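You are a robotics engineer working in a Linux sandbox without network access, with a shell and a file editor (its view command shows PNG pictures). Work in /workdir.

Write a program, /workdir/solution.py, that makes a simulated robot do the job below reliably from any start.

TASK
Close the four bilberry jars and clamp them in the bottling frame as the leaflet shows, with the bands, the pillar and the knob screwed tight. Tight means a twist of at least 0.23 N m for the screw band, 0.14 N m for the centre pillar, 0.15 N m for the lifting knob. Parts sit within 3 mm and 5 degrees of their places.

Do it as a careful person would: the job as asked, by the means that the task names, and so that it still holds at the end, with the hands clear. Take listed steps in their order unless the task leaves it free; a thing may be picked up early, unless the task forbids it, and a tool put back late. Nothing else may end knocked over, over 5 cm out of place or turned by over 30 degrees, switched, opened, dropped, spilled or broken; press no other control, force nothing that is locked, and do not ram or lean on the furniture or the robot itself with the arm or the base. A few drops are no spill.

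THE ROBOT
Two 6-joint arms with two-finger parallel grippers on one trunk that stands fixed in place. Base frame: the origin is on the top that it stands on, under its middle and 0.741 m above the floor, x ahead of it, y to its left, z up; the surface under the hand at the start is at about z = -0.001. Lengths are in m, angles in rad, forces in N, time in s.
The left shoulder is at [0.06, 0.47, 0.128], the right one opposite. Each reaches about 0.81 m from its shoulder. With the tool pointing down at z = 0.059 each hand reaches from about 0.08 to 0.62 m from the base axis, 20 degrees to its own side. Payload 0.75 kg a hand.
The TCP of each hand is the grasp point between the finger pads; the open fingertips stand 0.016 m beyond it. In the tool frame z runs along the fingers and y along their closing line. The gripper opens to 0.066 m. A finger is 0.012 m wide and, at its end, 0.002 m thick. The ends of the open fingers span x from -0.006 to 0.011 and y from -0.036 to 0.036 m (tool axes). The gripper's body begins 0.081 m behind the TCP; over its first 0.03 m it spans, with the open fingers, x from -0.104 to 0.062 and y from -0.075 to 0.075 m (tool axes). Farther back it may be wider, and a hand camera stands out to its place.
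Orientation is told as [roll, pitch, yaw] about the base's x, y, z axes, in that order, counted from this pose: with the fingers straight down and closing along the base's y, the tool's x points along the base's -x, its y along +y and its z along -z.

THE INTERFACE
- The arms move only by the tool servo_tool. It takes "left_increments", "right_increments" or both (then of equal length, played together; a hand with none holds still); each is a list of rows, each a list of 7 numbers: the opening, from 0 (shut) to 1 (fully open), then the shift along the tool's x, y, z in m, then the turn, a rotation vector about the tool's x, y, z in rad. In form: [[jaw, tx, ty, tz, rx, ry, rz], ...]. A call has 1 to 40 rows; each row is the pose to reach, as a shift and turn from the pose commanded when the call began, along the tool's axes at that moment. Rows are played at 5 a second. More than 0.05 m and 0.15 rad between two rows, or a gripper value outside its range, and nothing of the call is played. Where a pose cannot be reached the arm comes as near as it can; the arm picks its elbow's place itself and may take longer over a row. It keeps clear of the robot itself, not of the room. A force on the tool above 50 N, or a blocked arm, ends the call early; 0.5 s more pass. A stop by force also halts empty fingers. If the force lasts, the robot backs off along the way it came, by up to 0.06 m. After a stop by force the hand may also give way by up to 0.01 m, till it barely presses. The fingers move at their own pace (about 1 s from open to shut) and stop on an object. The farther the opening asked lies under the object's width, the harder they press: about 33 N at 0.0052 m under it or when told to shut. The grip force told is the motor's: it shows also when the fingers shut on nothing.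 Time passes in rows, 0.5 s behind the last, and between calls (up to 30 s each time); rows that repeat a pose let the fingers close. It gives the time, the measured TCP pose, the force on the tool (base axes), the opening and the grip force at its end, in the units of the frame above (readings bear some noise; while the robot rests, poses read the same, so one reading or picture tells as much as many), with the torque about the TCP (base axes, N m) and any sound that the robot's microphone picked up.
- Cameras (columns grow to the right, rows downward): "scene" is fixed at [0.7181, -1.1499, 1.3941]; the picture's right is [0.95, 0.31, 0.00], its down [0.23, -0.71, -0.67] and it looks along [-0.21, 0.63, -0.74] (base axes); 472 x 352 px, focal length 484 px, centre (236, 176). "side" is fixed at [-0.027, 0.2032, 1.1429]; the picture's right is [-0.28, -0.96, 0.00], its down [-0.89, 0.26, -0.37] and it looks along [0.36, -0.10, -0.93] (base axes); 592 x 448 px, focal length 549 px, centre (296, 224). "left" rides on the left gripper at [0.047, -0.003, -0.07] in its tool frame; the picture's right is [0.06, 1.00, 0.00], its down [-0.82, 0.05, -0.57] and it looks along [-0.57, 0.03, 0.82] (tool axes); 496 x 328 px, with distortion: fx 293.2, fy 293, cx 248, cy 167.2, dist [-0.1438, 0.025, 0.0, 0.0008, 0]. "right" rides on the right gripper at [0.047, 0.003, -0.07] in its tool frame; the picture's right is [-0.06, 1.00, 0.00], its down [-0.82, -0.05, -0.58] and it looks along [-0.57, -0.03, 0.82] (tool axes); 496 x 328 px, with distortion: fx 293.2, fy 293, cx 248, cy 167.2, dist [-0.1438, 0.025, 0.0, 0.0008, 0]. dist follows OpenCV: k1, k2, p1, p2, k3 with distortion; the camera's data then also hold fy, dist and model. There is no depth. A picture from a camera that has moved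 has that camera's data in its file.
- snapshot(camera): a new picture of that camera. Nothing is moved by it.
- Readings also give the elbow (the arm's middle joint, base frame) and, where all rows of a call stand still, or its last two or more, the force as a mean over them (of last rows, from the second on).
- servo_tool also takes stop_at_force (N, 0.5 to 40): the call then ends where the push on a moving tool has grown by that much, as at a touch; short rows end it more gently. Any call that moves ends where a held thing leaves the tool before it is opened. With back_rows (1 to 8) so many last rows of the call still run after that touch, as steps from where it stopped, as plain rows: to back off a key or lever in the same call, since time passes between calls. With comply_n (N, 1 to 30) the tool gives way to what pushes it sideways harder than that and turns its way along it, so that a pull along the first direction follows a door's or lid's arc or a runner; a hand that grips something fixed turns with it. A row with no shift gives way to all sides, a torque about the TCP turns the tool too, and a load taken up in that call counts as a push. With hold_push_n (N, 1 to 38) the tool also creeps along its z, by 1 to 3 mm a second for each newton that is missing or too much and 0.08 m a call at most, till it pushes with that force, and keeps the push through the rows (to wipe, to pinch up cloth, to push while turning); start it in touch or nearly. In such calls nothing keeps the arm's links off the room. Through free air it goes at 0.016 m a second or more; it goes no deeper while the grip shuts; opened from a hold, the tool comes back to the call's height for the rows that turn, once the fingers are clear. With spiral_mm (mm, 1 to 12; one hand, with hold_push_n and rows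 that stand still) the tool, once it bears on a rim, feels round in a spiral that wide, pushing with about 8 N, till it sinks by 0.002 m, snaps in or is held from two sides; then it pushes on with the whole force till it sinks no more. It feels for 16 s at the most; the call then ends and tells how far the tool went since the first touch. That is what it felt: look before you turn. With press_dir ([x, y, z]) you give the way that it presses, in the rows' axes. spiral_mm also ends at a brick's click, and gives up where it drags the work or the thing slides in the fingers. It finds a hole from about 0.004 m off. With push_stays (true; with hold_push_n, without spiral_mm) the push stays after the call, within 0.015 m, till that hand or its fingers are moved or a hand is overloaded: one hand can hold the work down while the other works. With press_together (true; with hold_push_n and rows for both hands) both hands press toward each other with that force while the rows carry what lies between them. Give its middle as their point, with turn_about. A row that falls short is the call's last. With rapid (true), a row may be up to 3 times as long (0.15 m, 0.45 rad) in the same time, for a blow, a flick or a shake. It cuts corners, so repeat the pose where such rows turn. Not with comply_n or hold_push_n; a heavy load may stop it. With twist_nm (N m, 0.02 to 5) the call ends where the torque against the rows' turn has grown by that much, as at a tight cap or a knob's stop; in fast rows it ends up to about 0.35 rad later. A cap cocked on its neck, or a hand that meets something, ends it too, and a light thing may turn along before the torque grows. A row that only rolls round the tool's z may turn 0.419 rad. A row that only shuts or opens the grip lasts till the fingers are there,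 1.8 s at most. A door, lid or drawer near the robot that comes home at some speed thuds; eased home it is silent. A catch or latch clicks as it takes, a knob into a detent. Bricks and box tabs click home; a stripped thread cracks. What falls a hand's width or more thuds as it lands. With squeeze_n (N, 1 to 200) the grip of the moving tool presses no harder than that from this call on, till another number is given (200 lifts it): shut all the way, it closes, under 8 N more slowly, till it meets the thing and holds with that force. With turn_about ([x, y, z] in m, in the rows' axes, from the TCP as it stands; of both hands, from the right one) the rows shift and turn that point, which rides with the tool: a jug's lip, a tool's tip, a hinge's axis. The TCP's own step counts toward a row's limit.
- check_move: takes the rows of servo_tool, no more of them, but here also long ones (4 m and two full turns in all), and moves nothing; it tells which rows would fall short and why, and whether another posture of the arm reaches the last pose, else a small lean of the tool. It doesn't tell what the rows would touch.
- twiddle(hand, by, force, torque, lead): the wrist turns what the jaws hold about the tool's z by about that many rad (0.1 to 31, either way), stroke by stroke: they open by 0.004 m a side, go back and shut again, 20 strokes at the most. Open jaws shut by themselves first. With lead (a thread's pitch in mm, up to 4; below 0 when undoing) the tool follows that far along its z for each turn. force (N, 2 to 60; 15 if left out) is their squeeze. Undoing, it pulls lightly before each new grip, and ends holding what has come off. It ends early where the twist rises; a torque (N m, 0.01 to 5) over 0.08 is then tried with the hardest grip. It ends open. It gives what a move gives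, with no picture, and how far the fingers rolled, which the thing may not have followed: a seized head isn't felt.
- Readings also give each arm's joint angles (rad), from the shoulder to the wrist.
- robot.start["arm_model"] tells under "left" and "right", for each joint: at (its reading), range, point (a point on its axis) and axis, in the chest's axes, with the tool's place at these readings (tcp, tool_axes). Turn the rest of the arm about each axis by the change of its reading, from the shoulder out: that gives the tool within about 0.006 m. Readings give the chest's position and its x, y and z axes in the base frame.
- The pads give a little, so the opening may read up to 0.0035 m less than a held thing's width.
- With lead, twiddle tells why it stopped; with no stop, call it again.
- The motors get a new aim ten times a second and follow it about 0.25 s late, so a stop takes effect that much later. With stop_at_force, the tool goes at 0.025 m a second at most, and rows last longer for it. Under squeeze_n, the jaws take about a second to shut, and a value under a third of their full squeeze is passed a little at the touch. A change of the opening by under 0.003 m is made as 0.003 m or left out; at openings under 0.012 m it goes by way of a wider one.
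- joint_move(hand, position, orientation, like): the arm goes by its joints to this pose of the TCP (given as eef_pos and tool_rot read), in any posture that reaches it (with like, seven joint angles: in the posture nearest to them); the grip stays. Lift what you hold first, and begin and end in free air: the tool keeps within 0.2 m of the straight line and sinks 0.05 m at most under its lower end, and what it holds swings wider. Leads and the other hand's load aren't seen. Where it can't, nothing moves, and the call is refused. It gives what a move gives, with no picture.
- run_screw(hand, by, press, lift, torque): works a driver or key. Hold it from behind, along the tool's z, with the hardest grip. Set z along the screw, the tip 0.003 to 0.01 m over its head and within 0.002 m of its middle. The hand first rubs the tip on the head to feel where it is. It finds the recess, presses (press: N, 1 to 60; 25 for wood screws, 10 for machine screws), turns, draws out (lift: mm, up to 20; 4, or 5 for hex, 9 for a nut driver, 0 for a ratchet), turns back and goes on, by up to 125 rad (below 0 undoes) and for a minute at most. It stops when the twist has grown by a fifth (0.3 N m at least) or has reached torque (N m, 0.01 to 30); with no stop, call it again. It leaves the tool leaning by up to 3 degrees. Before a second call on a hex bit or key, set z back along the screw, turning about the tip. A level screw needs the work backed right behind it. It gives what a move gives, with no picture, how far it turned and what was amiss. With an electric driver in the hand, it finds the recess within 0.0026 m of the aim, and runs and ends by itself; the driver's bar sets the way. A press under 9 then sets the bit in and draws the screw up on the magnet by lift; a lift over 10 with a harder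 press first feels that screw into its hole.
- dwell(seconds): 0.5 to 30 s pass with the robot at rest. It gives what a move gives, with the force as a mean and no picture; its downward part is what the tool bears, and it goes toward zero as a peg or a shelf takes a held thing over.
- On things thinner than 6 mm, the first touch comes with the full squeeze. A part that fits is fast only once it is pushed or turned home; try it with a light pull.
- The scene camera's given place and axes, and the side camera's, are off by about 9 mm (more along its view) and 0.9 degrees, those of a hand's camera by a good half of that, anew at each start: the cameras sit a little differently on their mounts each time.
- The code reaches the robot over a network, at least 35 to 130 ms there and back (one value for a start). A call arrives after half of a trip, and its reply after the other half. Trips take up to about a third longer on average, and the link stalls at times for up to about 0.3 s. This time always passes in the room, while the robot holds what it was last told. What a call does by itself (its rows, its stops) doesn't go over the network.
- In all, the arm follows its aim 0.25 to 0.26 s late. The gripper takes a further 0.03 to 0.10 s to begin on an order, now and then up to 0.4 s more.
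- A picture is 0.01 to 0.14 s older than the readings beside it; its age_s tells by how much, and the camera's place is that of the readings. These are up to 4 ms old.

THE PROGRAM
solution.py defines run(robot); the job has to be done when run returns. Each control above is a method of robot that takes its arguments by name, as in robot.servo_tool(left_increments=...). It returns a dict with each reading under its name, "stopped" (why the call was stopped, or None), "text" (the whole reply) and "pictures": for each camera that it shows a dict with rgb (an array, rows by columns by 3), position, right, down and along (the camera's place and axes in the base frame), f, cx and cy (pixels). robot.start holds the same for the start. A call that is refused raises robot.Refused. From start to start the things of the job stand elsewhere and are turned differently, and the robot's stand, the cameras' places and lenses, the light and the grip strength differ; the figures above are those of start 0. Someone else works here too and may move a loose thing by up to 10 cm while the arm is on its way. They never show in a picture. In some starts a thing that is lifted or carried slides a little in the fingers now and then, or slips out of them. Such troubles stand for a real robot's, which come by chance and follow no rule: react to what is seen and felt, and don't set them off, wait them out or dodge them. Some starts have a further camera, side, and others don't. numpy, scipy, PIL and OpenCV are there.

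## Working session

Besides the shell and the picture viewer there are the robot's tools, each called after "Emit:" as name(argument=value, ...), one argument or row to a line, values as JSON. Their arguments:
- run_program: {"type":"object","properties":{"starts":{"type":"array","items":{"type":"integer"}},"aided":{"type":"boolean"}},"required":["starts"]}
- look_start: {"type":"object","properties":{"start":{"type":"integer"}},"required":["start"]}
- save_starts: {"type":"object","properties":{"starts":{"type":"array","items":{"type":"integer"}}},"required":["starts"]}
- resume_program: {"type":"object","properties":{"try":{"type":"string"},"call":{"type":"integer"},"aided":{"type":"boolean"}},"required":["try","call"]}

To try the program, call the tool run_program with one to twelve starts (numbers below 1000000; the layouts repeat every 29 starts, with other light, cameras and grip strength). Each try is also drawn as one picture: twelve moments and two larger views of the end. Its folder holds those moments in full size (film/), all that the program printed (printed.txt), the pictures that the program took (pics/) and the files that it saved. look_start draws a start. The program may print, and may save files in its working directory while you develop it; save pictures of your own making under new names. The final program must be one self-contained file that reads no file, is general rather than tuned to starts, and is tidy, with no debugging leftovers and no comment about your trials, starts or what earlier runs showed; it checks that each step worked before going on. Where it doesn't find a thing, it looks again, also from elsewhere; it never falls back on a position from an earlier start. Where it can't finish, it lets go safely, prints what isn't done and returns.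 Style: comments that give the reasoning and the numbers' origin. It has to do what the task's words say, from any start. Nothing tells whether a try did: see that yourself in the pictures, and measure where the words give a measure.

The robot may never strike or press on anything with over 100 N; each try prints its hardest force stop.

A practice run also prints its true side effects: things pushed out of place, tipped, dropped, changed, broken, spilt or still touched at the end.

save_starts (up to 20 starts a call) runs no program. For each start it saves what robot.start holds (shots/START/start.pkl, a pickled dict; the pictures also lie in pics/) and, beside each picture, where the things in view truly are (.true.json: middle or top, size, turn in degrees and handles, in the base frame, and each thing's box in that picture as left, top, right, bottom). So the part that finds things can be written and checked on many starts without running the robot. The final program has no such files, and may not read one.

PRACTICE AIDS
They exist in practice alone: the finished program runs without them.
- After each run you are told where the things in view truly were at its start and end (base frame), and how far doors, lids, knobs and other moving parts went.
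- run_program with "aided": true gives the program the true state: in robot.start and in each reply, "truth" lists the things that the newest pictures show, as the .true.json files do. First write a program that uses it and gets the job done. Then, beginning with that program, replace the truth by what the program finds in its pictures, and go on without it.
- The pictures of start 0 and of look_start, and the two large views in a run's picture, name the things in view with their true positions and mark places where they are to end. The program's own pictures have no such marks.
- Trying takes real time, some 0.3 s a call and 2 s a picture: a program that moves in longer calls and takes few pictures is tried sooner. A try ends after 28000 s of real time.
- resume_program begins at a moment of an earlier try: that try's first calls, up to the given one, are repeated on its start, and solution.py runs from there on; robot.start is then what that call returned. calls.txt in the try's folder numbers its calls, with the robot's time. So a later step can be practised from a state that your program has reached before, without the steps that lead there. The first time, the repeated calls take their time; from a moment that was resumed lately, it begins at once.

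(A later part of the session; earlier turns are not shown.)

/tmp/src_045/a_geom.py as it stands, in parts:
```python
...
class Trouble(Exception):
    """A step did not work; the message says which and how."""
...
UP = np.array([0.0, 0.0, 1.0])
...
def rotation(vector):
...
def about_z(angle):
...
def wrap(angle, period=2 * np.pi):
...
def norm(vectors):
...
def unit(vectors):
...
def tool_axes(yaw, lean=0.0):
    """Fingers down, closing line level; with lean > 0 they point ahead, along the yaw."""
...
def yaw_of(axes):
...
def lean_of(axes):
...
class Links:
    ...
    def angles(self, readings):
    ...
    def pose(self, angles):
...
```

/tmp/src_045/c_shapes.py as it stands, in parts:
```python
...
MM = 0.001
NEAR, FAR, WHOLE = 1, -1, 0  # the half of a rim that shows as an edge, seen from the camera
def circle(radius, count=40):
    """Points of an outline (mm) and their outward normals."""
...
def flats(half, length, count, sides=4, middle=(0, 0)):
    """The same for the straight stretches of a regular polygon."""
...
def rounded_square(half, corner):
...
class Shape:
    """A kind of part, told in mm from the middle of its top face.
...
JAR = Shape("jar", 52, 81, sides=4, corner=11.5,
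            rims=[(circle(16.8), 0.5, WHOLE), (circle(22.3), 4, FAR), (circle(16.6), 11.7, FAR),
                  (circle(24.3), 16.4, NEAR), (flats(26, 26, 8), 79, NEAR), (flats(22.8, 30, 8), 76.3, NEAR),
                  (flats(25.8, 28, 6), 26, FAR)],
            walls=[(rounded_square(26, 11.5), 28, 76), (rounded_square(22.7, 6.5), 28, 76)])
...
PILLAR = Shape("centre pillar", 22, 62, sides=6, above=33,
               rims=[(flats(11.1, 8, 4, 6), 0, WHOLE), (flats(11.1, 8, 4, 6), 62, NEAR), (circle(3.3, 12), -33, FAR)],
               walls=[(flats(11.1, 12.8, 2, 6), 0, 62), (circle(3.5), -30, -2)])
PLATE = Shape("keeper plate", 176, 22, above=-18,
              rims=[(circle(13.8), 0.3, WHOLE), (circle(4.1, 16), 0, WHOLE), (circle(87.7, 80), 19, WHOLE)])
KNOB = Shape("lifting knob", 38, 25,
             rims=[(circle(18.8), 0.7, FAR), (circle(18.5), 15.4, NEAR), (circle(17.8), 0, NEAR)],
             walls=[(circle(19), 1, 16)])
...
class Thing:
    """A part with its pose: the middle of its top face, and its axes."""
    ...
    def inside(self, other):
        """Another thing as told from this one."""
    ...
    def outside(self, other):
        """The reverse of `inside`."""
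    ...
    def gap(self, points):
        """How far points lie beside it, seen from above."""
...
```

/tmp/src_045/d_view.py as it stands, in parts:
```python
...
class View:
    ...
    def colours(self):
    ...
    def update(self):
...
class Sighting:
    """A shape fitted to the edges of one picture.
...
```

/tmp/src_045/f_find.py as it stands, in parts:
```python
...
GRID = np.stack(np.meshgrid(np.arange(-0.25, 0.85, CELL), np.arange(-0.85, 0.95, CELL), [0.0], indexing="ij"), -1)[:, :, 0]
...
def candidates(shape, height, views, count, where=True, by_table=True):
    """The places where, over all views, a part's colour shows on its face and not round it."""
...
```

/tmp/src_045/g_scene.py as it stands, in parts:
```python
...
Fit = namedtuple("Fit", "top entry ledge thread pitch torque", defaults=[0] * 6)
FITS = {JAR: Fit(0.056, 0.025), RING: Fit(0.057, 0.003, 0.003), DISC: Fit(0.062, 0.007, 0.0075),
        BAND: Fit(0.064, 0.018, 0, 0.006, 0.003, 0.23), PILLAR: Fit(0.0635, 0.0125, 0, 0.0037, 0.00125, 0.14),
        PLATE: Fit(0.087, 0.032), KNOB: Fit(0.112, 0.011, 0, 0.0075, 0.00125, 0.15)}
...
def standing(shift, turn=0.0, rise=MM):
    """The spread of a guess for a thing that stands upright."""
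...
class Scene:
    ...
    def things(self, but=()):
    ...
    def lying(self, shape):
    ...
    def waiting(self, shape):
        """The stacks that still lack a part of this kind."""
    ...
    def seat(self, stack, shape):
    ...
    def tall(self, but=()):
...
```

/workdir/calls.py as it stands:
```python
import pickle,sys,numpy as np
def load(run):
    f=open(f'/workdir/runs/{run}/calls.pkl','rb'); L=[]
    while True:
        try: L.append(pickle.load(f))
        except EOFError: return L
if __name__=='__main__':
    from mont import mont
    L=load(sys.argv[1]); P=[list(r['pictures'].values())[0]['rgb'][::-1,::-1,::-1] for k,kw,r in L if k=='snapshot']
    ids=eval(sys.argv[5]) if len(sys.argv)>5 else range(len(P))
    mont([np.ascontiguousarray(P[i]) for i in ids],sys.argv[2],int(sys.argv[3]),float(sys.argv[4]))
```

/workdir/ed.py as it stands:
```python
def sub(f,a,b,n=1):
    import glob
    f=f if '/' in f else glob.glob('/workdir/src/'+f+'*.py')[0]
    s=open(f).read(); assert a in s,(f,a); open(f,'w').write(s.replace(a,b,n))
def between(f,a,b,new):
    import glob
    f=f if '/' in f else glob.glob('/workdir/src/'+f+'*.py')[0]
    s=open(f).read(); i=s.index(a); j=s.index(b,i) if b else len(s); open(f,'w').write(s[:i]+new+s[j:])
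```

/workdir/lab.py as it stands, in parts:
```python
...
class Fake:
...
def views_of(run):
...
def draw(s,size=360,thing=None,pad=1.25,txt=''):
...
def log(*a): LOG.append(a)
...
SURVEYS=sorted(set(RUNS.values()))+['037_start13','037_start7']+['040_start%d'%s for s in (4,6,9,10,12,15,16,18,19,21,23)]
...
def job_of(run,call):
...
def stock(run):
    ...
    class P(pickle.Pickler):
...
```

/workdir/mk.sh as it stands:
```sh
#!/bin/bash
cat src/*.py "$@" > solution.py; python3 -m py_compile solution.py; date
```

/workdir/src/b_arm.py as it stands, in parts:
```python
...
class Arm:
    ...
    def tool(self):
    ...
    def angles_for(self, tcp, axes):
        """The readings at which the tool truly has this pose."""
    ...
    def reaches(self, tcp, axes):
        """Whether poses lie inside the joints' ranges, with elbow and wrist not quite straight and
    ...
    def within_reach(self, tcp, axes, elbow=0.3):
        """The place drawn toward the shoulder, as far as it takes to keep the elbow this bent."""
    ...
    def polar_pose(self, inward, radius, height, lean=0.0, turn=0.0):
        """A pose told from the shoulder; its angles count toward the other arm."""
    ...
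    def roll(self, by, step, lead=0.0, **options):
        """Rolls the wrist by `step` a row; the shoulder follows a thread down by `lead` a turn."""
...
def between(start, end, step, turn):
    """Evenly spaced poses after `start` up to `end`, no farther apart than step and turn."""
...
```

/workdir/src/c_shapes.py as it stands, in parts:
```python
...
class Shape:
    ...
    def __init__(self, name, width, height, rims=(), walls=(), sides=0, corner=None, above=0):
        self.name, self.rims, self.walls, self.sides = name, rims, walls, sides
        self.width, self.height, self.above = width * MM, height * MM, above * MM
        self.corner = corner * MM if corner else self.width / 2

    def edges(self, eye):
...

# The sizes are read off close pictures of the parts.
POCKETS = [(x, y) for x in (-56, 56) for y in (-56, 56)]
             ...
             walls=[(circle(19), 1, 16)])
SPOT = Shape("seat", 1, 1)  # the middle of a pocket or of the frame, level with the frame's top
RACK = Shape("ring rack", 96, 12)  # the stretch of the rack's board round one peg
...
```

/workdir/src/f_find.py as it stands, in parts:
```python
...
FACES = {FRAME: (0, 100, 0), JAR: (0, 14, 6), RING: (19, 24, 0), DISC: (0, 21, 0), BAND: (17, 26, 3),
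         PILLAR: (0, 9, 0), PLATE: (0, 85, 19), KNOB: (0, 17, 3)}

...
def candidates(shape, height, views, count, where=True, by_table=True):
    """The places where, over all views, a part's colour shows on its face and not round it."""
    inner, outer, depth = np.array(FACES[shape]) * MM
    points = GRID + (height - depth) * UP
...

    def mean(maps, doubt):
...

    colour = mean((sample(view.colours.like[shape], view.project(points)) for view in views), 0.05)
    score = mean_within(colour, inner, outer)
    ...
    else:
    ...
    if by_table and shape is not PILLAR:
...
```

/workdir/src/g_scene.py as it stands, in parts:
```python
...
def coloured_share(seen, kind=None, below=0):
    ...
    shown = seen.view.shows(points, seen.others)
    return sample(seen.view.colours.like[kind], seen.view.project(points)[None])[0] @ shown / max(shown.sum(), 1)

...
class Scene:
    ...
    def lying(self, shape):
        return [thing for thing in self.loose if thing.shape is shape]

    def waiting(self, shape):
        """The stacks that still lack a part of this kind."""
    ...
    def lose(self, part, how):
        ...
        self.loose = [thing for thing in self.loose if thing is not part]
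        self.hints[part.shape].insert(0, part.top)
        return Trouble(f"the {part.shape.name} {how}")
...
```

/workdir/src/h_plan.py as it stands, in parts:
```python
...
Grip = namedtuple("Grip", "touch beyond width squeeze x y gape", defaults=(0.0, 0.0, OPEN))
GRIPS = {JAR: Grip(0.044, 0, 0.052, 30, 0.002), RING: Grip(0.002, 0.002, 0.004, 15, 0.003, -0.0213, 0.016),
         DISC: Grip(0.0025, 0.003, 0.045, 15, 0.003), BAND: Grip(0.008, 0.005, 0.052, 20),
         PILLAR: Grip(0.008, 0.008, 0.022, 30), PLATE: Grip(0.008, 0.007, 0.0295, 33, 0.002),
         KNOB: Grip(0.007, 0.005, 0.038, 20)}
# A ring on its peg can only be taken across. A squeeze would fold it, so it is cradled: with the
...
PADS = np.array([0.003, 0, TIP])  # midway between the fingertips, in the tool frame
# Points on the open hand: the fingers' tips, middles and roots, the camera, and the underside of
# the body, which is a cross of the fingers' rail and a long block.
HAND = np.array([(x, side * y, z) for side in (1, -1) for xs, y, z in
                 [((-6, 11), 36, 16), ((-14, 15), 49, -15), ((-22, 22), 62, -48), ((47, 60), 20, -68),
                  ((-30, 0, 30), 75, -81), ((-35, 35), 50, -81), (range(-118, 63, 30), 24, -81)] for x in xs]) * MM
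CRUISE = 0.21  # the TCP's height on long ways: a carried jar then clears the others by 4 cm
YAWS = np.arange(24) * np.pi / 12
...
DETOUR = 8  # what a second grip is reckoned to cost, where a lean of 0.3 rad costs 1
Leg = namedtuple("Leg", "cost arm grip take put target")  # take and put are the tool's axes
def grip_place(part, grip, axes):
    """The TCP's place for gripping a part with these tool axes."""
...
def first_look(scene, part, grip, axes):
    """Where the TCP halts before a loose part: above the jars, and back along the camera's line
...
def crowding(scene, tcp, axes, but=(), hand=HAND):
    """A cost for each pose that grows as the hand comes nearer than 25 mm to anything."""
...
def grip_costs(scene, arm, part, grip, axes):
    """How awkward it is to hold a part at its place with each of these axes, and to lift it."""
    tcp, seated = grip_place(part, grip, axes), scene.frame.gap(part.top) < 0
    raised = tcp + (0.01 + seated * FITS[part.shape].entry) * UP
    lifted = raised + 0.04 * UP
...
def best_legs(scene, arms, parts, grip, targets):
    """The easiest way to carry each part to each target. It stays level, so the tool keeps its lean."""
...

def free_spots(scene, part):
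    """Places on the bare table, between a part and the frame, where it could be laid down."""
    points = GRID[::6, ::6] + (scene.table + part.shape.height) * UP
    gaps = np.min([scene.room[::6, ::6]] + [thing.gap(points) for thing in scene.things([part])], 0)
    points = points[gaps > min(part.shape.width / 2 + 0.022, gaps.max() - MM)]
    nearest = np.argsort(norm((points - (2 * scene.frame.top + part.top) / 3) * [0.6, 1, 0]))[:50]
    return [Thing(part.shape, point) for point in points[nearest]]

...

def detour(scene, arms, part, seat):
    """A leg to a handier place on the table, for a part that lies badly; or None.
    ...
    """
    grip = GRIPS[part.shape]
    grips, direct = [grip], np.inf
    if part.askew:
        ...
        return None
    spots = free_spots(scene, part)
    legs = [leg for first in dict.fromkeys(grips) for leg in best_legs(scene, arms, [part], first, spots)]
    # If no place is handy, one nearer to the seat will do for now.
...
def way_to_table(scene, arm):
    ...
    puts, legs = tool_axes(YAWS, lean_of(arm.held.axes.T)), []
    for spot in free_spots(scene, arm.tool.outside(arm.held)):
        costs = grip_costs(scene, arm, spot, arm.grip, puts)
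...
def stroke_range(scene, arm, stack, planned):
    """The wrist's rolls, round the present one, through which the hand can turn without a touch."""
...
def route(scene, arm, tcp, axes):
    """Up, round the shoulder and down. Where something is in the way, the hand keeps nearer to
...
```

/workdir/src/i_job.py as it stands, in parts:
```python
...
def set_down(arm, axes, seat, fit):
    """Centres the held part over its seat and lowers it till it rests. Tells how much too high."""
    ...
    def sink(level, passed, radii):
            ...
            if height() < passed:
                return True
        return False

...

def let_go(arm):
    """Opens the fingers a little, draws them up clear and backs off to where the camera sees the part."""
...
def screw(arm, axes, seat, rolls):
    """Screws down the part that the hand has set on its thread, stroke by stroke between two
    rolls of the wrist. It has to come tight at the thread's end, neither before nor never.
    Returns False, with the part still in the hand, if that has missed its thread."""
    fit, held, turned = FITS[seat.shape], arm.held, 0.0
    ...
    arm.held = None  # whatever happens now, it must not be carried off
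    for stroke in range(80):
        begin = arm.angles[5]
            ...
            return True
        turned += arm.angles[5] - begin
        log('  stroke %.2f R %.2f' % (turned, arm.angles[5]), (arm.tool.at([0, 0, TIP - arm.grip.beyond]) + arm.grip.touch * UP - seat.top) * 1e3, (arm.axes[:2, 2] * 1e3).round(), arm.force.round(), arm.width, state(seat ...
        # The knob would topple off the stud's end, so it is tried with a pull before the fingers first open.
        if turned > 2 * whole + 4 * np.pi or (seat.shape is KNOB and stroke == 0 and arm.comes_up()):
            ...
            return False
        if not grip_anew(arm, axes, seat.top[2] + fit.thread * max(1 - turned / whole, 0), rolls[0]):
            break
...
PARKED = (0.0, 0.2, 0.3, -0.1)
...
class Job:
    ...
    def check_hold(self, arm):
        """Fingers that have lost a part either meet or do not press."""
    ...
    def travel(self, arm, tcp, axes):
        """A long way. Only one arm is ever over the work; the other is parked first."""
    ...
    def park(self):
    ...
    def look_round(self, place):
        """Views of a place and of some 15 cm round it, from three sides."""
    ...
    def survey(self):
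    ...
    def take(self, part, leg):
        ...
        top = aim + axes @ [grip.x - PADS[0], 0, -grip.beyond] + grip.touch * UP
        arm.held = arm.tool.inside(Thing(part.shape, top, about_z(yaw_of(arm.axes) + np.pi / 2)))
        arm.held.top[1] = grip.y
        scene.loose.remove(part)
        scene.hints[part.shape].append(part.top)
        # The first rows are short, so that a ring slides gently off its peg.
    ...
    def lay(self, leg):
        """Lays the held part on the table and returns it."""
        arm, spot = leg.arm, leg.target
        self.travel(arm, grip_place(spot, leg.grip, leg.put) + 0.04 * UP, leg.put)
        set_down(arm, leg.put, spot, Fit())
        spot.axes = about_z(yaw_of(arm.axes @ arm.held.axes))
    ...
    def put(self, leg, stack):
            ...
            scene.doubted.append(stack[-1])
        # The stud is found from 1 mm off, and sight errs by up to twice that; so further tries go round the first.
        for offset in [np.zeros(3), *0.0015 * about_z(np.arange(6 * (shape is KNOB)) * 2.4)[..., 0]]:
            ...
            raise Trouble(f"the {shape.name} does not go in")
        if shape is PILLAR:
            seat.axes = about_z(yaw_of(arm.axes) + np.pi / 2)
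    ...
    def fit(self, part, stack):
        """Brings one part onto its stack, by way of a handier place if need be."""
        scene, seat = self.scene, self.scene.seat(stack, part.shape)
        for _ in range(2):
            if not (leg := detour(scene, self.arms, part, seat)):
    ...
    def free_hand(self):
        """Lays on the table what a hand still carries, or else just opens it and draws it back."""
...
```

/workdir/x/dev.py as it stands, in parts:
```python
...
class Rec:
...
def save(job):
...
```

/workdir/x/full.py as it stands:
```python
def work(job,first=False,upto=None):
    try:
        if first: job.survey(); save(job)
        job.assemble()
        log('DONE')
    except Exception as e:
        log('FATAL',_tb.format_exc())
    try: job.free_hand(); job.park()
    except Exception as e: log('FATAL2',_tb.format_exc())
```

View /tmp/o.png

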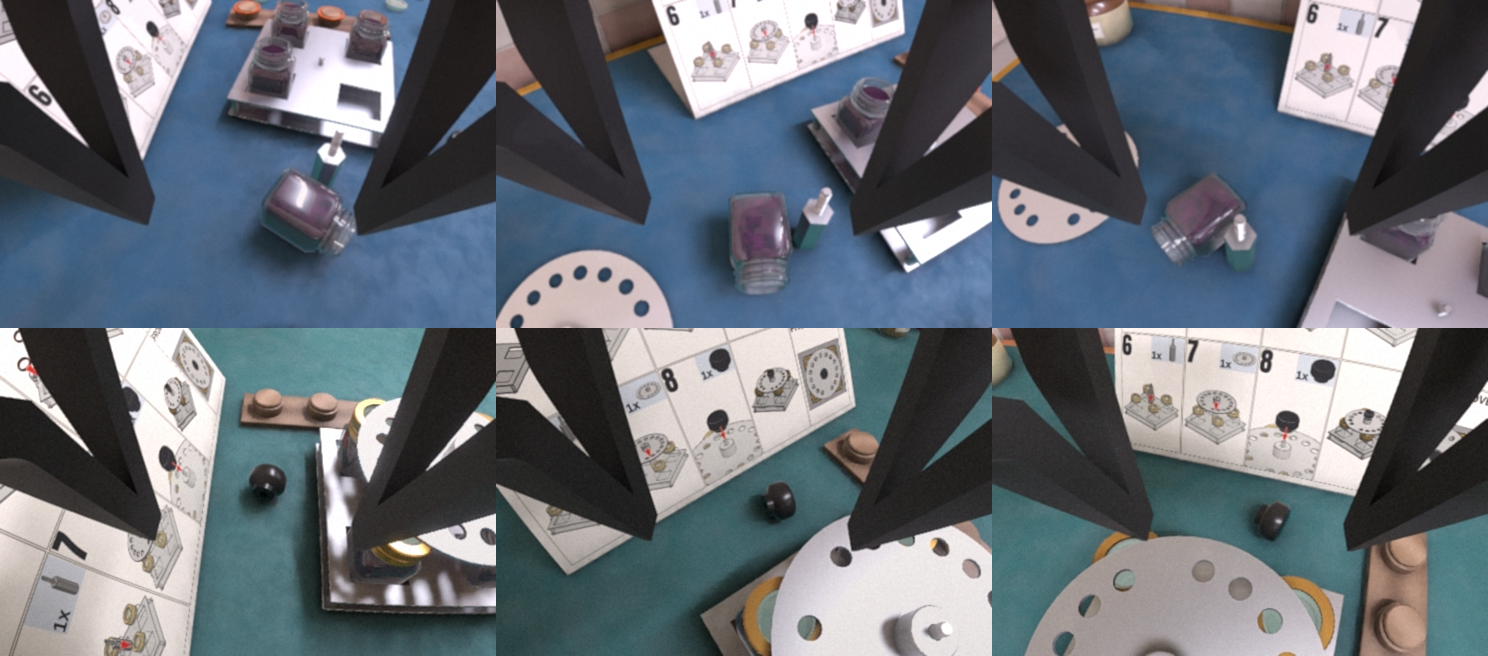

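```bash
cd /workdir && cp /tmp/src_045/b_arm.py src/ && cat > /tmp/a.py <<'E'
from ed import *
# knob: felt reference instead of the pull test
sub('i','''neither before nor never.
    Returns False, with the part still in the hand, if that has missed its thread."""''','''neither before nor never."""''')
sub('i','for stroke in range(80):','for _ in range(80):')
sub('i','''            return True
        turned +=''','''            return
        turned +=''')
between('i',"        # The knob would topple off the stud's end","        if not grip_anew",'''        if turned > 2 * whole + 4 * np.pi:
            arm.held = held
            raise Trouble(f"the {seat.shape.name} does not take its thread")
''')
between('i',"        # The stud is found from 1 mm off","        if shape is PILLAR:",'''        excess = (set_on_stud if shape is KNOB else set_down)(arm, leg.put, seat, fit)
        self.check_hold(arm)
        if excess > 0.005:
            raise Trouble(f"the {shape.name} does not go in")
        if fit.thread:
            screw(arm, leg.put, seat, stroke_range(scene, arm, stack, leg.put))
''')
sub('i','def let_go(arm):','''def set_on_stud(arm, axes, seat, fit):
    """The same for the knob. It takes the stud only from within 1 mm, and then sinks by a mere
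    3.5 mm, which sight cannot tell. So the stud's end is felt first, 5 mm off the middle."""
    end = seat.top + fit.entry * UP
    error = set_down(arm, axes, Thing(KNOB, end + 0.005 * axes[:, 1]), Fit()) * UP
    # The tries spread from the middle like a sunflower's seeds.
    for attempt in range(10):
        offset = 0.0008 * np.sqrt(attempt) * about_z(2.4 * attempt)[:, 0]
        if (excess := set_down(arm, axes, Thing(KNOB, seat.top + error + offset), fit)) < MM:
            return excess
        log('  MISSED')
    return np.inf


def let_go(arm):''')
# toppled shapes
sub('c','''        self.corner = corner * MM if corner else self.width / 2
''','''        self.corner, self.kind = corner * MM if corner else self.width / 2, self
''')
sub('c','''# The sizes are read off''','''class Toppled(Shape):
    """A `kind` of part that lies on its side, told from above the point on its axis that is
    `depth` from its upper end. That end points along y. Rims and walls are told as if it stood."""

    def __init__(self, kind, depth, rims, walls):
        super().__init__(kind.name, max(kind.width, kind.height) / MM, kind.width / MM, rims, walls, sides=2)
        self.kind, self.pose = kind, (np.array([0, depth * MM, -kind.width / 2]), rotation([-np.pi / 2, 0, 0]))

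    def edges(self, eye):
        top, axes = self.pose
        points, tangents = super().edges((eye - top) @ axes)
        return top + points @ axes.T, tangents @ axes.T


# The sizes are read off''')
E
python3 - < /tmp/a.py; cat >> lab.py <<'E'
def later_views(run,call,n=3,job=None):
    job=job_of(run,job or call); arms,V=views_of(run); L=load(run); ids=[i for i,l in enumerate(L) if l[0]=='snapshot']
    for a,b in zip(arms,job.arms): a.errors=b.errors; a.table_tint=b.table_tint
    for v,i in zip(V,ids): v.update(); v.call=i
    return job,[v for v in V if v.call>call][:n]
E
cat > /tmp/a.py <<'E'
from lab import *
J=Toppled(JAR,44,[(circle(22.3),4,NEAR),(circle(24.3),16.4,NEAR),(flats(26,26,8),80,NEAR),(flats(22.8,30,8),76.3,NEAR)],JAR.walls+[(circle(22.3),0,17)])
K=Toppled(KNOB,7,[(circle(17.6),-1.5,NEAR),(circle(18.2),14.4,NEAR),(circle(11.5),24,NEAR)],[(circle(19.4),0,13),(circle(11.5),15,25)])
ims=[]
for run,call,sh,c,yaws in (('047_start142',177,J,[.394,.254],[64]),('044_start92',934,K,None,range(0,360,45))):
    job,V=later_views(run,call); sc=job.scene
    if c is None:
        c=candidates(KNOB,sc.table+.022,V,3,sc.top); print([(g.top,s) for g,s in c]); c=c[0][0].top[:2]
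    for v in V:
        S=[Sighting(v,Thing(sh,[*c,sc.table+sh.height],about_z(np.radians(y))),standing(.004,.3)) for y in yaws]
        print([(round(np.degrees(yaw_of(s.thing.axes))),round(float(s.support),2)) for s in S])
        s=max(S,key=lambda s:s.support); print(s.thing.top*1e3); ims.append(draw(s,400,pad=1.4))
cv2.imwrite('/tmp/o.png',np.vstack([np.hstack(ims[:3]),np.hstack(ims[3:])]))
E
python3 - < /tmp/a.py
```

```text
[(64, 0.63)]
[399.17 255.1   47.75]
[(66, 0.5)]
[402.18 253.21  48.67]
[(55, 0.29)]
[398.46 255.44  48.69]
[(array([0.45, 0.09, 0.01]), np.float64(0.7076676176326013)), (array([ 0.59, -0.33,  0.01]), np.float64(0.44002494557118665)), (array([ 0.46, -0.01,  0.01]), np.float64(0.42423811020978125))]
[(13, 0.59), (14, 0.58), (163, 0.56), (163, 0.58), (164, 0.56), (164, 0.58), (-46, 0.59), (-45, 0.62)]
[454.3   90.    29.73]
[(18, 0.39), (40, 0.4), (48, 0.39), (163, 0.54), (164, 0.55), (164, 0.55), (-114, 0.2), (-16, 0.4)]
[452.69  88.54  29.65]
[(-16, 0.33), (80, 0.31), (82, 0.34), (163, 0.55), (164, 0.55), (165, 0.51), (-98, 0.28), (-16, 0.3)]
[453.22  88.46  29.56]
```

View /tmp/o.png

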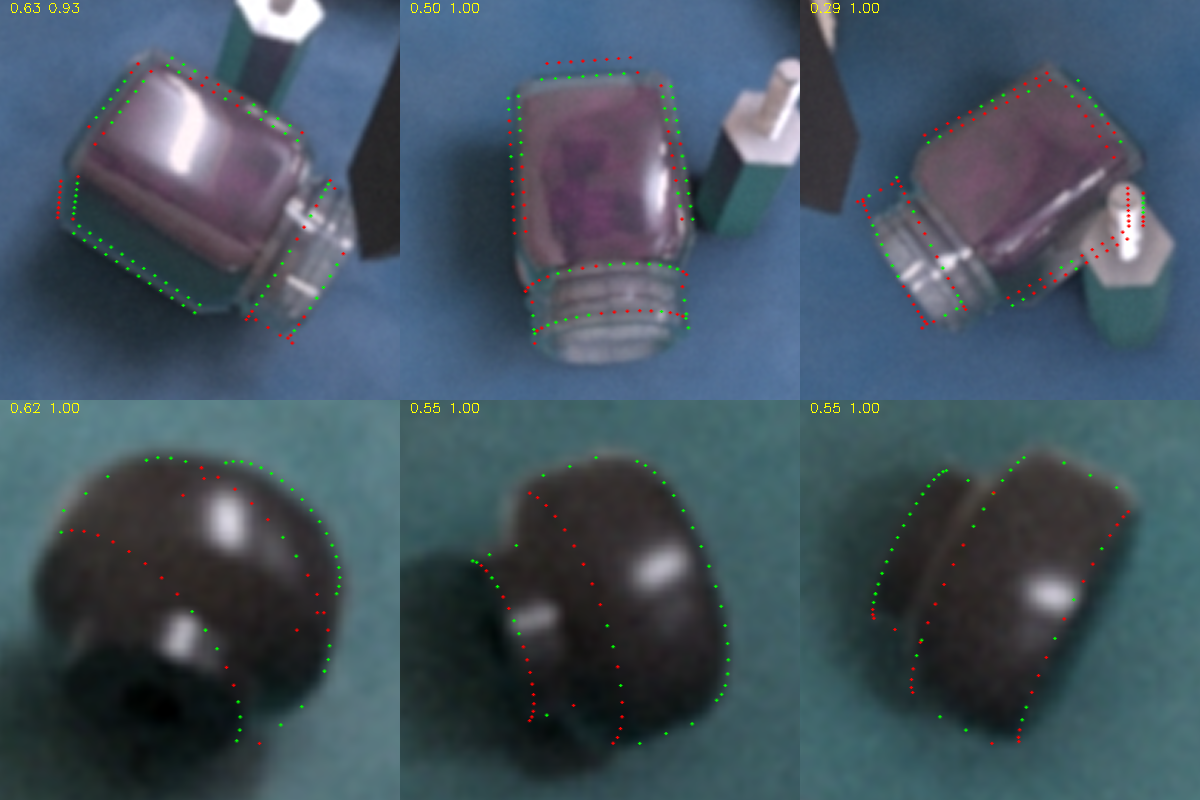

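```bash
cd /workdir && cat > /tmp/a.py <<'E'
from ed import *
between('c','class Toppled(Shape):','# The sizes are read off','''class Toppled(Shape):
    """A `kind` of part that lies on its side, with its upper end toward y. It is told from above
    the point on its axis that is `middle` from that end. Only its outline shows for sure; that
    is made of convex `pieces`, each spanned by some (outline, depth under the upper end)."""

    def __init__(self, kind, middle, *pieces):
        super().__init__(kind.name, max(kind.width, kind.height) / MM, kind.width / MM, sides=2)
        self.standing = np.array([0, middle * MM, -kind.width / 2]), rotation([-np.pi / 2, 0, 0])
        pieces = [np.vstack([np.insert(outline, 2, -depth, 1) for (outline, _), depth in piece]) for piece in pieces]
        self.kind, self.pieces = kind, [self.standing[0] + MM * piece @ self.standing[1].T for piece in pieces]

    def edges(self, eye):
        def seen(points):
            return np.float32((points - eye)[:, :2] / (points - eye)[:, 2:])

        hulls = [piece[cv2.convexHull(seen(piece), returnPoints=False)[:, 0]] for piece in self.pieces]
        points, tangents = [], []
        for hull in hulls:
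            loop, others = np.vstack([hull, hull[0]]), [seen(other) for other in hulls if other is not hull]
            along = np.cumsum([0, *norm(np.diff(loop, axis=0))])
            for stop in np.arange(MM, along[-1], 2 * MM):
                k = np.searchsorted(along, stop)
                tangent = unit(loop[k] - loop[k - 1])
                point = loop[k] + (stop - along[k]) * tangent
                if all(cv2.pointPolygonTest(other, seen(point[None])[0], False) < 0 for other in others):
                    points.append(point)
                    tangents.append(tangent)
        return np.array(points), np.array(tangents)


''')
E
python3 - < /tmp/a.py
cat > /tmp/a.py <<'E'
from lab import *
B=rounded_square(26,11.5)
J=Toppled(JAR,44,[(circle(22.3),17),(B,26),(B,80)],[(circle(20.3),0),(circle(22),5),(circle(22),17)])
K=Toppled(KNOB,7,[(circle(17.6),-1.8),(circle(19.4),2),(circle(19.4),10),(circle(18.2),14.4)],[(circle(11.5),14),(circle(11.5),25)])
ims=[]
for run,call,sh,c,yaws in (('047_start142',177,J,[.398,.254],range(0,360,45)),('044_start92',934,K,[.453,.089],range(0,360,45))):
    job,V=later_views(run,call); sc=job.scene
    for v in V:
        t0=time.time()
        S=[Sighting(v,Thing(sh,[*c,sc.table+sh.height],about_z(np.radians(y))),standing(.004,.3),sc.tall()) for y in yaws]
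        print([(round(np.degrees(yaw_of(s.thing.axes))),round(float(s.support),2)) for s in S],round(time.time()-t0,2))
        s=max(S,key=lambda s:s.support); print(s.thing.top*1e3); ims.append(draw(s,400,pad=1.4))
cv2.imwrite('/tmp/o.png',np.vstack([np.hstack(ims[:3]),np.hstack(ims[3:])]))
E
python3 - < /tmp/a.py
```

```text
[(60, 0.44), (65, 0.53), (65, 0.57), (156, 0.44), (173, 0.27), (-126, 0.42), (-121, 0.49), (-25, 0.3)] 0.44
[401.1  254.41  48.37]
[(14, 0.32), (65, 0.54), (61, 0.54), (139, 0.33), (-125, 0.29), (-128, 0.35), (-123, 0.29), (-18, 0.43)] 0.47
[400.72 252.83  46.5 ]
[(-6, 0.27), (63, 0.65), (63, 0.65), (63, 0.58), (157, 0.36), (-116, 0.43), (-116, 0.47), (-104, 0.37)] 0.44
[400.55 252.9   47.96]
[(6, 0.68), (45, 0.56), (126, 0.49), (162, 0.85), (163, 0.86), (-168, 0.56), (-43, 0.51), (-40, 0.49)] 0.4
[453.61  88.13  29.66]
[(-21, 0.5), (40, 0.57), (41, 0.54), (161, 0.7), (163, 0.66), (-93, 0.53), (-89, 0.54), (-41, 0.36)] 0.41
[452.47  88.41  29.2 ]
[(-10, 0.34), (44, 0.56), (71, 0.52), (163, 0.83), (163, 0.82), (-115, 0.52), (-74, 0.56), (-49, 0.44)] 0.42
[453.68  88.22  28.74]
```

View /tmp/o.png

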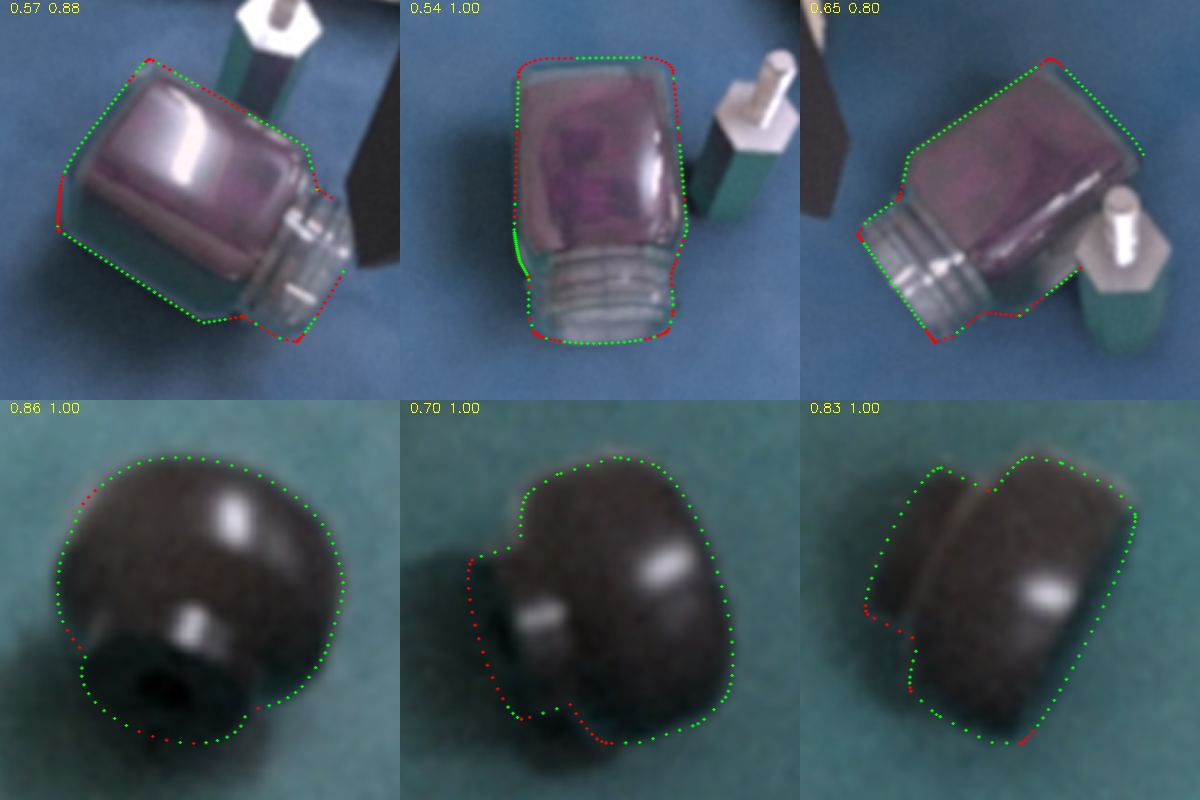

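```bash
cd /workdir && cat > /tmp/a.py <<'E'
from ed import *
sub('c','rotation([-np.pi / 2, 0, 0])\n','rotation([-np.pi / 2, 0, 0]) @ about_z(np.pi / 2)\n')
sub('c','''SPOT = Shape(''','''# The parts that are tall enough to stay on their sides after a fall.
TOPPLED = {
    JAR: Toppled(JAR, 44, [(circle(20.3), 0), (circle(22), 5), (circle(22), 17)],
                 [(circle(22.3), 17), (rounded_square(26, 11.5), 26), (rounded_square(26, 11.5), 80)]),
    PILLAR: Toppled(PILLAR, 28, [(circle(3.5), -33), (circle(3.5), 0)],
                    [(flats(11.1, 12.8, 2, 6), 0), (flats(11.1, 12.8, 2, 6), 62)]),
    KNOB: Toppled(KNOB, 7, [(circle(17.6), -1.8), (circle(19.4), 2), (circle(19.4), 10), (circle(18.2), 14.4)],
                  [(circle(11.5), 14), (circle(11.5), 25)])}
SPOT = Shape(''')
sub('f','''KNOB: (0, 17, 3)}''','''KNOB: (0, 17, 3),
         TOPPLED[JAR]: (0, 20, 4), TOPPLED[PILLAR]: (0, 10, 0), TOPPLED[KNOB]: (0, 14, 14)}''')
sub('f','view.colours.like[shape]','view.colours.like[shape.kind]')
sub('g','colours.like[kind]','colours.like[kind.kind]')
sub('g','if thing.shape is shape]\n\n    def waiting','if thing.shape.kind is shape]\n\n    def waiting')
sub('g','self.hints[part.shape].insert','self.hints[part.shape.kind].insert')
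sub('i','scene.hints[part.shape].append','scene.hints[part.shape.kind].append')
sub('h','''        KNOB: Grip(0.007, 0.005, 0.038, 20)}''','''        KNOB: Grip(0.007, 0.005, 0.038, 20), TOPPLED[JAR]: Grip(0.026, 0.005, 0.052, 30, 0.002),
         TOPPLED[PILLAR]: Grip(0.011, 0.005, 0.0235, 30, 0.002), TOPPLED[KNOB]: Grip(0.019, 0.005, 0.038, 20, 0.002)}''')
sub('h','seated * FITS[part.shape].entry','seated * FITS[part.shape.kind].entry')
sub('h','''def detour(scene, arms, part, seat):''','''def righting(scene, arms, part):
    """A leg that stands a toppled part up or, if it lies badly for that, lays it better.

    The hand takes it from its upper end and leans through a right angle. That is so divided
    that the gripper's block clears the table at the start, and its camera at the end.
    """
    def costs(arm, things, lean):
        return np.array([grip_costs(scene, arm, thing, GRIPS[thing.shape], tool_axes(yaws, lean)) for thing in things])

    yaws, back, ahead, legs = yaw_of(part.axes) + np.pi / 2 + YAWS, -0.68, np.pi / 2 - 0.68, []
    stands, beds = free_spots(scene, part, part.shape.kind), free_spots(scene, part, part.shape)
    standing = {arm: costs(arm, stands, ahead) for arm in arms}
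    onward = DETOUR + np.min([costs(arm, beds, back) + standing[arm].min() for arm in arms], 0)
    for arm in arms:
        options = [(0, back, ahead, stands, standing[arm])]
        for lean in (-0.3, 0, 0.2, 0.4, 0.6):
            laying = costs(arm, beds, lean)
            options += [(take, lean, lean, beds, laying + np.roll(onward, take, 1)) for take in (0, len(yaws) // 2)]
        for take, first, last, spots, puts in options:
            spot, put = np.unravel_index(puts.argmin(), puts.shape)
            legs.append(Leg(costs(arm, [part], first)[0, take] + puts.min(), arm, GRIPS[part.shape],
                            tool_axes(yaws[take], first), tool_axes(yaws[put], last), spots[spot]))
    return min(legs, key=lambda leg: leg.cost)


def detour(scene, arms, part, seat):''')
sub('h','''def free_spots(scene, part):
    """Places on the bare table, between a part and the frame, where it could be laid down."""
    points = GRID[::6, ::6] + (scene.table + part.shape.height) * UP''','''def free_spots(scene, part, shape):
    """Places on the bare table, between a part and the frame, where it could be laid down in this shape."""
    points = GRID[::6, ::6] + (scene.table + shape.height) * UP''')
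sub('h','min(part.shape.width / 2 + 0.022','min(shape.width / 2 + 0.022')
sub('h','return [Thing(part.shape, point) for','return [Thing(shape, point) for')
sub('h','spots = free_spots(scene, part)\n','spots = free_spots(scene, part, part.shape)\n')
sub('h','free_spots(scene, arm.tool.outside(arm.held))','free_spots(scene, arm.tool.outside(arm.held), arm.held.shape)')
sub('h','''    grip = GRIPS[part.shape]
    grips, direct''','''    if part.shape is not part.shape.kind:
        if (leg := righting(scene, arms, part)).cost == np.inf:
            raise Trouble(f"the toppled {part.shape.name} is out of reach")
        return leg
    grip = GRIPS[part.shape]
    grips, direct''')
sub('i','''        arm.held = arm.tool.inside(Thing(part.shape, top, about_z(yaw_of(arm.axes) + np.pi / 2)))
''','''        yaw = yaw_of(part.axes) + wrap(yaw_of(arm.axes) + np.pi / 2 - yaw_of(part.axes), np.pi)
        arm.held = arm.tool.inside(Thing(part.shape, top, about_z(yaw)))
''')
sub('i','''        self.travel(arm, grip_place(spot, leg.grip, leg.put) + 0.04 * UP, leg.put)
''','''        if spot.shape is not arm.held.shape:
            arm.held = arm.held.outside(Thing(spot.shape, *arm.held.shape.standing))
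        self.travel(arm, spot.top - leg.put @ arm.held.top + 0.04 * UP, leg.put)
''')
sub('i','''self.scene.seat(stack, part.shape)
        for _ in range(2):''','''self.scene.seat(stack, part.shape.kind)
        for _ in range(2 if part.shape is seat.shape else 4):''')
E
python3 - < /tmp/a.py; cat /tmp/plan.py
```

```text
from lab import *
from multiprocessing import Pool
def at(a,p,R):
    a.angles=a.angles_for(p,R); a.read_pose=a.links.pose(a.angles)
def f(run):
    sc,arms=stock(run); o=[]; rows=[0]
    def go(a,p,R,txt):
        w=route(sc,a,p,R); P,A=(np.array(c) for c in zip(*w)); bad=(~a.reaches(P,A)).sum(); hi=P[:,2]>sc.table+.13; cr=crowding(sc,P[hi],A[hi]).max()
        if bad or cr>8: o.append('%s!r%dc%d'%(txt,bad,cr))
        at(a,*w[-1]); rows[0]+=len(w)
    for a in arms: at(a,*a.polar_pose(*PARKED))
    def leg_(part,leg,seated):
        a=leg.arm; n=part.shape.name.split()[-1][:4]
        for b in arms:
            if b is not a: go(b,*b.polar_pose(*PARKED),'park')
        if leg.cost>15: o.append('%s%s:%d/l%.1f'%(n,'' if seated else '~',min(leg.cost,999),tilt_of(leg.take)))
        go(a,first_look(sc,part,leg.grip,leg.take),leg.take,n+'L'); at(a,a.within_reach(grip_place(part,leg.grip,leg.take)+.05*UP,leg.take),leg.take); sc.loose.remove(part)
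        go(a,lookout(sc,leg.target,leg.grip,leg.put) if seated else grip_place(leg.target,leg.grip,leg.put)+.04*UP,leg.put,n+'P')
    for sh in PARTS:
        while sc.waiting(sh) and sc.lying(sh):
            part,stack=next_pair(sc,arms,sh); seat=sc.seat(stack,sh)
            for k in range(2):
                if not (leg:=detour(sc,arms,part,seat)): break
                if k or sh is not RING: o.append("D"+sh.name[-4:]*1+"2"*k)
                leg_(part,leg,False); part=leg.target; part.axes=about_z(yaw_of(leg.put)+np.pi/2); sc.loose.append(part)
            leg_(part,best_leg(sc,arms,part,GRIPS[sh],seat),True); stack.append(seat)
    return "%s %d %s"%(run.split("start")[1],rows[0],' '.join(o))
cv2.setNumThreads(1)
with Pool(2) as p:
    for r in p.imap(f,[r for r in SURVEYS if r.split("start")[1] in os.environ["S"].split()]): print(r,flush=True)
```

```bash
cd /workdir && cat > /tmp/plan2.py <<'E'
from lab import *
from multiprocessing import Pool
def at(a,p,R):
    a.angles=a.angles_for(p,R); a.read_pose=a.links.pose(a.angles)
def f(run):
  out=[]
  for kind in (JAR,JAR,PILLAR,KNOB):
    sc,arms=stock(run); o=[]; rnd=np.random.default_rng(len(out)+7*int(run.split('start')[1]))
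    if not sc.lying(kind): continue
    def go(a,p,R,txt):
        w=route(sc,a,p,R); P,A=(np.array(c) for c in zip(*w)); bad=(~a.reaches(P,A)).sum(); hi=P[:,2]>sc.table+.13; cr=crowding(sc,P[hi],A[hi]).max()
        j=abs(np.diff(a.angles_for(P,A),axis=0)).max()
        if bad or cr>8 or j>.3: o.append('%s!r%dc%dj%.1f'%(txt,bad,cr,j))
        at(a,*w[-1])
    for a in arms: at(a,*a.polar_pose(*PARKED))
    old=sc.lying(kind)[rnd.integers(len(sc.lying(kind)))]; sc.loose.remove(old); sh=TOPPLED[kind]
    for _ in range(100):
        y=rnd.uniform(-np.pi,np.pi); part=Thing(sh,[*old.top[:2],sc.table+sh.height]+about_z(y)[:,1]*(.05 if kind is not KNOB else .02),about_z(y))
        if min(t.gap(part.top) for t in sc.things())>sh.width/2-.008: break
    sc.loose.append(part); t0=time.time()
    for k in range(4):
        if part.shape is kind: break
        leg=righting(sc,arms,part); a=leg.arm
        o.append('%s%s%d(%.1f)'%(a.name[0],'UP' if leg.target.shape is kind else 'bed',min(leg.cost,999),lean_of(leg.take)))
        if leg.cost==np.inf: break
        o[-1]+='t%d'%grip_costs(sc,a,part,leg.grip,leg.take[None])[0]
        go(a,first_look(sc,part,leg.grip,leg.take),leg.take,'L'); at(a,a.within_reach(grip_place(part,leg.grip,leg.take)+.05*UP,leg.take),leg.take); sc.loose.remove(part)
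        go(a,grip_place(leg.target,GRIPS[leg.target.shape],leg.put)+.04*UP,leg.put,'P')
        leg.target.axes=about_z(yaw_of(leg.put)-yaw_of(leg.take))@part.axes; part=leg.target; sc.loose.append(part)
    o.append(str(a.angles.round(1))); go(a,*a.polar_pose(*PARKED),'park')
    out.append('%s %s %s %.0fs'%(run.split('start')[1],kind.name[-4:],' '.join(o),time.time()-t0))
  return '\n'.join(out)
cv2.setNumThreads(1)
with Pool(2) as p:
    for r in p.imap(f,SURVEYS[::3]): print(r,flush=True)
E
python3 - < /tmp/plan2.py
```

```text
2 jar lbed29(0.2)t2 lUP18(-0.7)t6 [-1.   0.5  1.7 -0.4  1.7  2.7] 4s
2 jar rbed31(-0.3)t2 rUP17(-0.7)t6 [ 1.   0.5  1.8  0.4  1.7 -2.7] 4s
2 llar lbed29(-0.0)t1 lUP19(-0.7)t6 [-1.   0.9  1.1 -0.7  1.7  2.2] 4s
2 knob lbed38(0.4)t7 rUP19(-0.7)t7 [ 1.2  0.6  1.8  0.6  1.5 -2.6] 4s
1 jar lbed31(0.2)t6 lUP17(-0.7)t6 [-1.9  0.4  1.9  0.3  1.7 -2.9] 5s
1 jar lbed25(-0.0)t0 lUP17(-0.7)t6 [-1.9  0.4  1.9  0.3  1.7 -2.9] 5s
1 llar lbed27(-0.0)t0 lUP17(-0.7)t6 [-1.4  0.5  1.7  0.4  1.7 -2.8] 5s
1 knob lbed54(0.6)t13 lUP25(-0.7)t11 [-0.4  0.5  1.8 -0.7  1.4  2.5] 5s
17 jar lbed44(0.4)t16 lUP17(-0.7)t6 [-1.   0.5  1.7 -0.5  1.7  2.6] 4s
17 jar lbed25(-0.0)t0 lUP17(-0.7)t6 [-1.   0.5  1.8 -0.4  1.7  2.7] 4s
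17 llar lUP39(-0.7)t28 [-1.4  0.5  1.7  0.5  1.7 -2.7] 2s
17 knob lbed29(-0.0)t1 lUP18(-0.7)t6 [-1.2  0.7  1.4 -0.6  1.6  2.5] 4s
25 jar lbed27(-0.0)t1 lUP19(-0.7)t6 [-1.4  0.6  1.6  0.6  1.7 -2.6] 4s
25 jar lbed26(-0.0)t0 lUP18(-0.7)t6 [-0.6  0.5  1.7 -0.5  1.7  2.6] 4s
25 llar lbed130(-0.0)t103 rUP18(-0.7)t8 [ 1.4  1.1  0.7 -0.2  0.5  0.4] 4s
25 knob rbed36(0.4)t6 lUP19(-0.7)t7 [-1.5  0.6  1.6  0.6  1.6 -2.6] 4s
5 jar lbed29(0.2)t1 lUP17(-0.7)t6 [-0.7  0.4  2.  -0.3  1.7  2.8] 5s
5 jar lUP18(-0.7)t7 [-0.7  0.4  2.  -0.3  1.7  2.8] 2s
5 llar lbed35(-0.0)t9 lUP17(-0.7)t6 [-0.8  0.4  1.9 -0.3  1.7  2.8] 5s
5 knob lbed59(-0.0)t29 lUP18(-0.7)t7 [-0.5  0.5  1.9 -0.4  1.6  2.8] 5s
7 jar lbed27(-0.0)t0 lUP18(-0.7)t6 [-1.6  0.4  1.8  0.6  1.6 -2.6] 4s
7 jar rbed30(0.2)t3 rUP17(-0.7)t6 [ 1.3  0.4  1.9  0.4  1.7 -2.8] 5s
7 llar lbed30(-0.0)t1 lUP20(-0.7)t8 [-0.9  0.6  1.5 -0.6  1.7  2.5] 5s
7 knob lbed34(0.2)t5 lUP20(-0.7)t7 [-0.9  0.6  1.7 -0.6  1.6  2.5] 4s
9 jar lbed81(0.2)t54 lUP18(-0.7)t6 [-1.   0.5  1.7 -0.5  1.7  2.5] 4s
9 jar lUP23(-0.7)t12 [-0.8  0.6  1.6 -0.5  1.7  2.5] 2s
9 llar lbed27(-0.0)t1 rUP17(-0.7)t8 [ 1.4  0.9  1.   0.1  0.4 -0.1] 4s
9 knob lbed30(0.2)t2 lUP19(-0.7)t6 [-0.9  0.6  1.7 -0.5  1.6  2.6] 5s
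15 jar lbed29(-0.0)t2 lUP17(-0.7)t6 [-0.9  0.4  1.8 -0.5  1.7  2.7] 4s
15 jar lbed26(-0.0)t0 lUP17(-0.7)t6 [-1.1  0.3  2.  -0.4  1.7  2.7] 4s
15 llar lUP35(-0.7)t23 [-0.8  0.3  2.  -0.5  1.6  2.6] 2s
15 knob lbed27(-0.0)t0 lUP19(-0.7)t6 [-0.8  0.5  1.9 -0.5  1.6  2.7] 4s
19 jar rbed26(-0.0)t0 rUP18(-0.7)t6 [ 1.   0.5  1.7  0.5  1.7 -2.6] 5s
19 jar lbed28(-0.0)t1 lUP18(-0.7)t6 [-0.8  0.8  1.3  0.6  1.7 -2.3] 5s
19 llar lbed27(-0.0)t1 lUP18(-0.7)t6 [-1.1  0.7  1.4  0.6  1.7 -2.3] 5s
19 knob lbed28(-0.0)t0 lUP20(-0.7)t6 [-0.1  0.6  1.7 -0.8  1.5  2.5] 5s
```

```bash
cd /workdir && S="1 9 17 25" python3 - < /tmp/plan.py > /tmp/before.txt; cat > /tmp/a.py <<'E'
from ed import *
sub('h','''the camera, and the underside of
# the body, which is a cross of the fingers' rail and a long block.''','''the camera, the underside of
# the body, which is a cross of the fingers' rail and a long block, and the wrist.''')
sub('h','''(range(-118, 63, 30), 24, -81)] for x in xs]) * MM''','''(range(-118, 63, 30), 24, -81),
                  ((-30, 30), 30, -150), ((-30, 30), 30, -220)] for x in xs]) * MM''')
E
python3 - < /tmp/a.py; S="1 9 17 25" python3 - < /tmp/plan.py > /tmp/after.txt; cat /tmp/before.txt; echo; cat /tmp/after.txt
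cat > x/e9.py <<'E'
def topple(job,kind):
    sc=job.scene; sh=TOPPLED[kind]; grip=GRIPS[kind]._replace(touch=sh.standing[0][1],beyond=.005); best=None; rnd=np.random.default_rng(_R[0].n)
    for part in sc.lying(kind):
        beds=free_spots(sc,part,sh)
        for arm in job.arms:
            yaws=yaw_of(part.axes)+np.pi/2+np.arange(kind.sides)*2*np.pi/kind.sides if kind.sides else YAWS
            T=tool_axes(yaws,-.68); P=tool_axes(YAWS,np.pi/2-.68); t=grip_costs(sc,arm,part,grip,T); p=np.array([grip_costs(sc,arm,b,GRIPS[sh],P) for b in beds])
            i,j=np.unravel_index(p.argmin(),p.shape)
            if not best or t.min()+p.min()<best[1].cost: best=part,Leg(t.min()+p.min(),arm,grip,T[t.argmin()],P[j],beds[i])
    part,leg=best; log('TOPPLE',kind.name,leg.cost)
    if leg.cost>45:
        spots=free_spots(sc,part,kind); T=tool_axes(YAWS,-.68)
        legs=best_legs(sc,job.arms,[part],GRIPS[kind],spots)
        leg=min(legs,key=lambda l:l.cost+min(np.sort(grip_costs(sc,a,l.target,grip,T))[5] for a in job.arms))
        job.take(part,leg); job.lay(leg); return topple(job,kind)
    job.take(part,leg); arm=leg.arm
    ax=about_z(yaw_of(leg.put)+np.pi/2); top=leg.put@arm.held.top-ax@sh.standing[0]
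    arm.held=Thing(sh,leg.put.T@top,leg.put.T@ax); part=job.lay(leg); log('LAID',kind.name,part.top*1e3,yaw_of(part.axes)); save(job)
    job.look_round(part.top); return part
def run(robot):
    job=Job(Rec(robot)); job.survey(); sc=job.scene
    for k,kind in enumerate((JAR,PILLAR,PLATE,KNOB)):
        try:
            part=topple(job,kind) if kind in TOPPLED else sc.lying(kind)[0]
            for t in range(3):
                try: job.fit(part,sc.waiting(kind)[0]); break
                except Trouble as e:
                    log('TROUBLE',e); job.free_hand()
                    if 'another' not in str(e): break
        except Exception as e:
            log('FATAL',_tb.format_exc())
            try: job.free_hand()
            except Exception: break
    job.park()
E
./mk.sh x/dev.py x/full.py x/e9.py
```

```text
1 1447 Dband Dband Dband
17 1458 Dband Dband
25 1461 band:30/l0.1 Dband Dband Dknob
9 1367 Dband Dband

1 1447 Dband Dband Dband
17 1458 Dband Dband
25 1461 band:30/l0.1 Dband Dband Dknob
9 1367 Dband Dband
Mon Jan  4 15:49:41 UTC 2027
```

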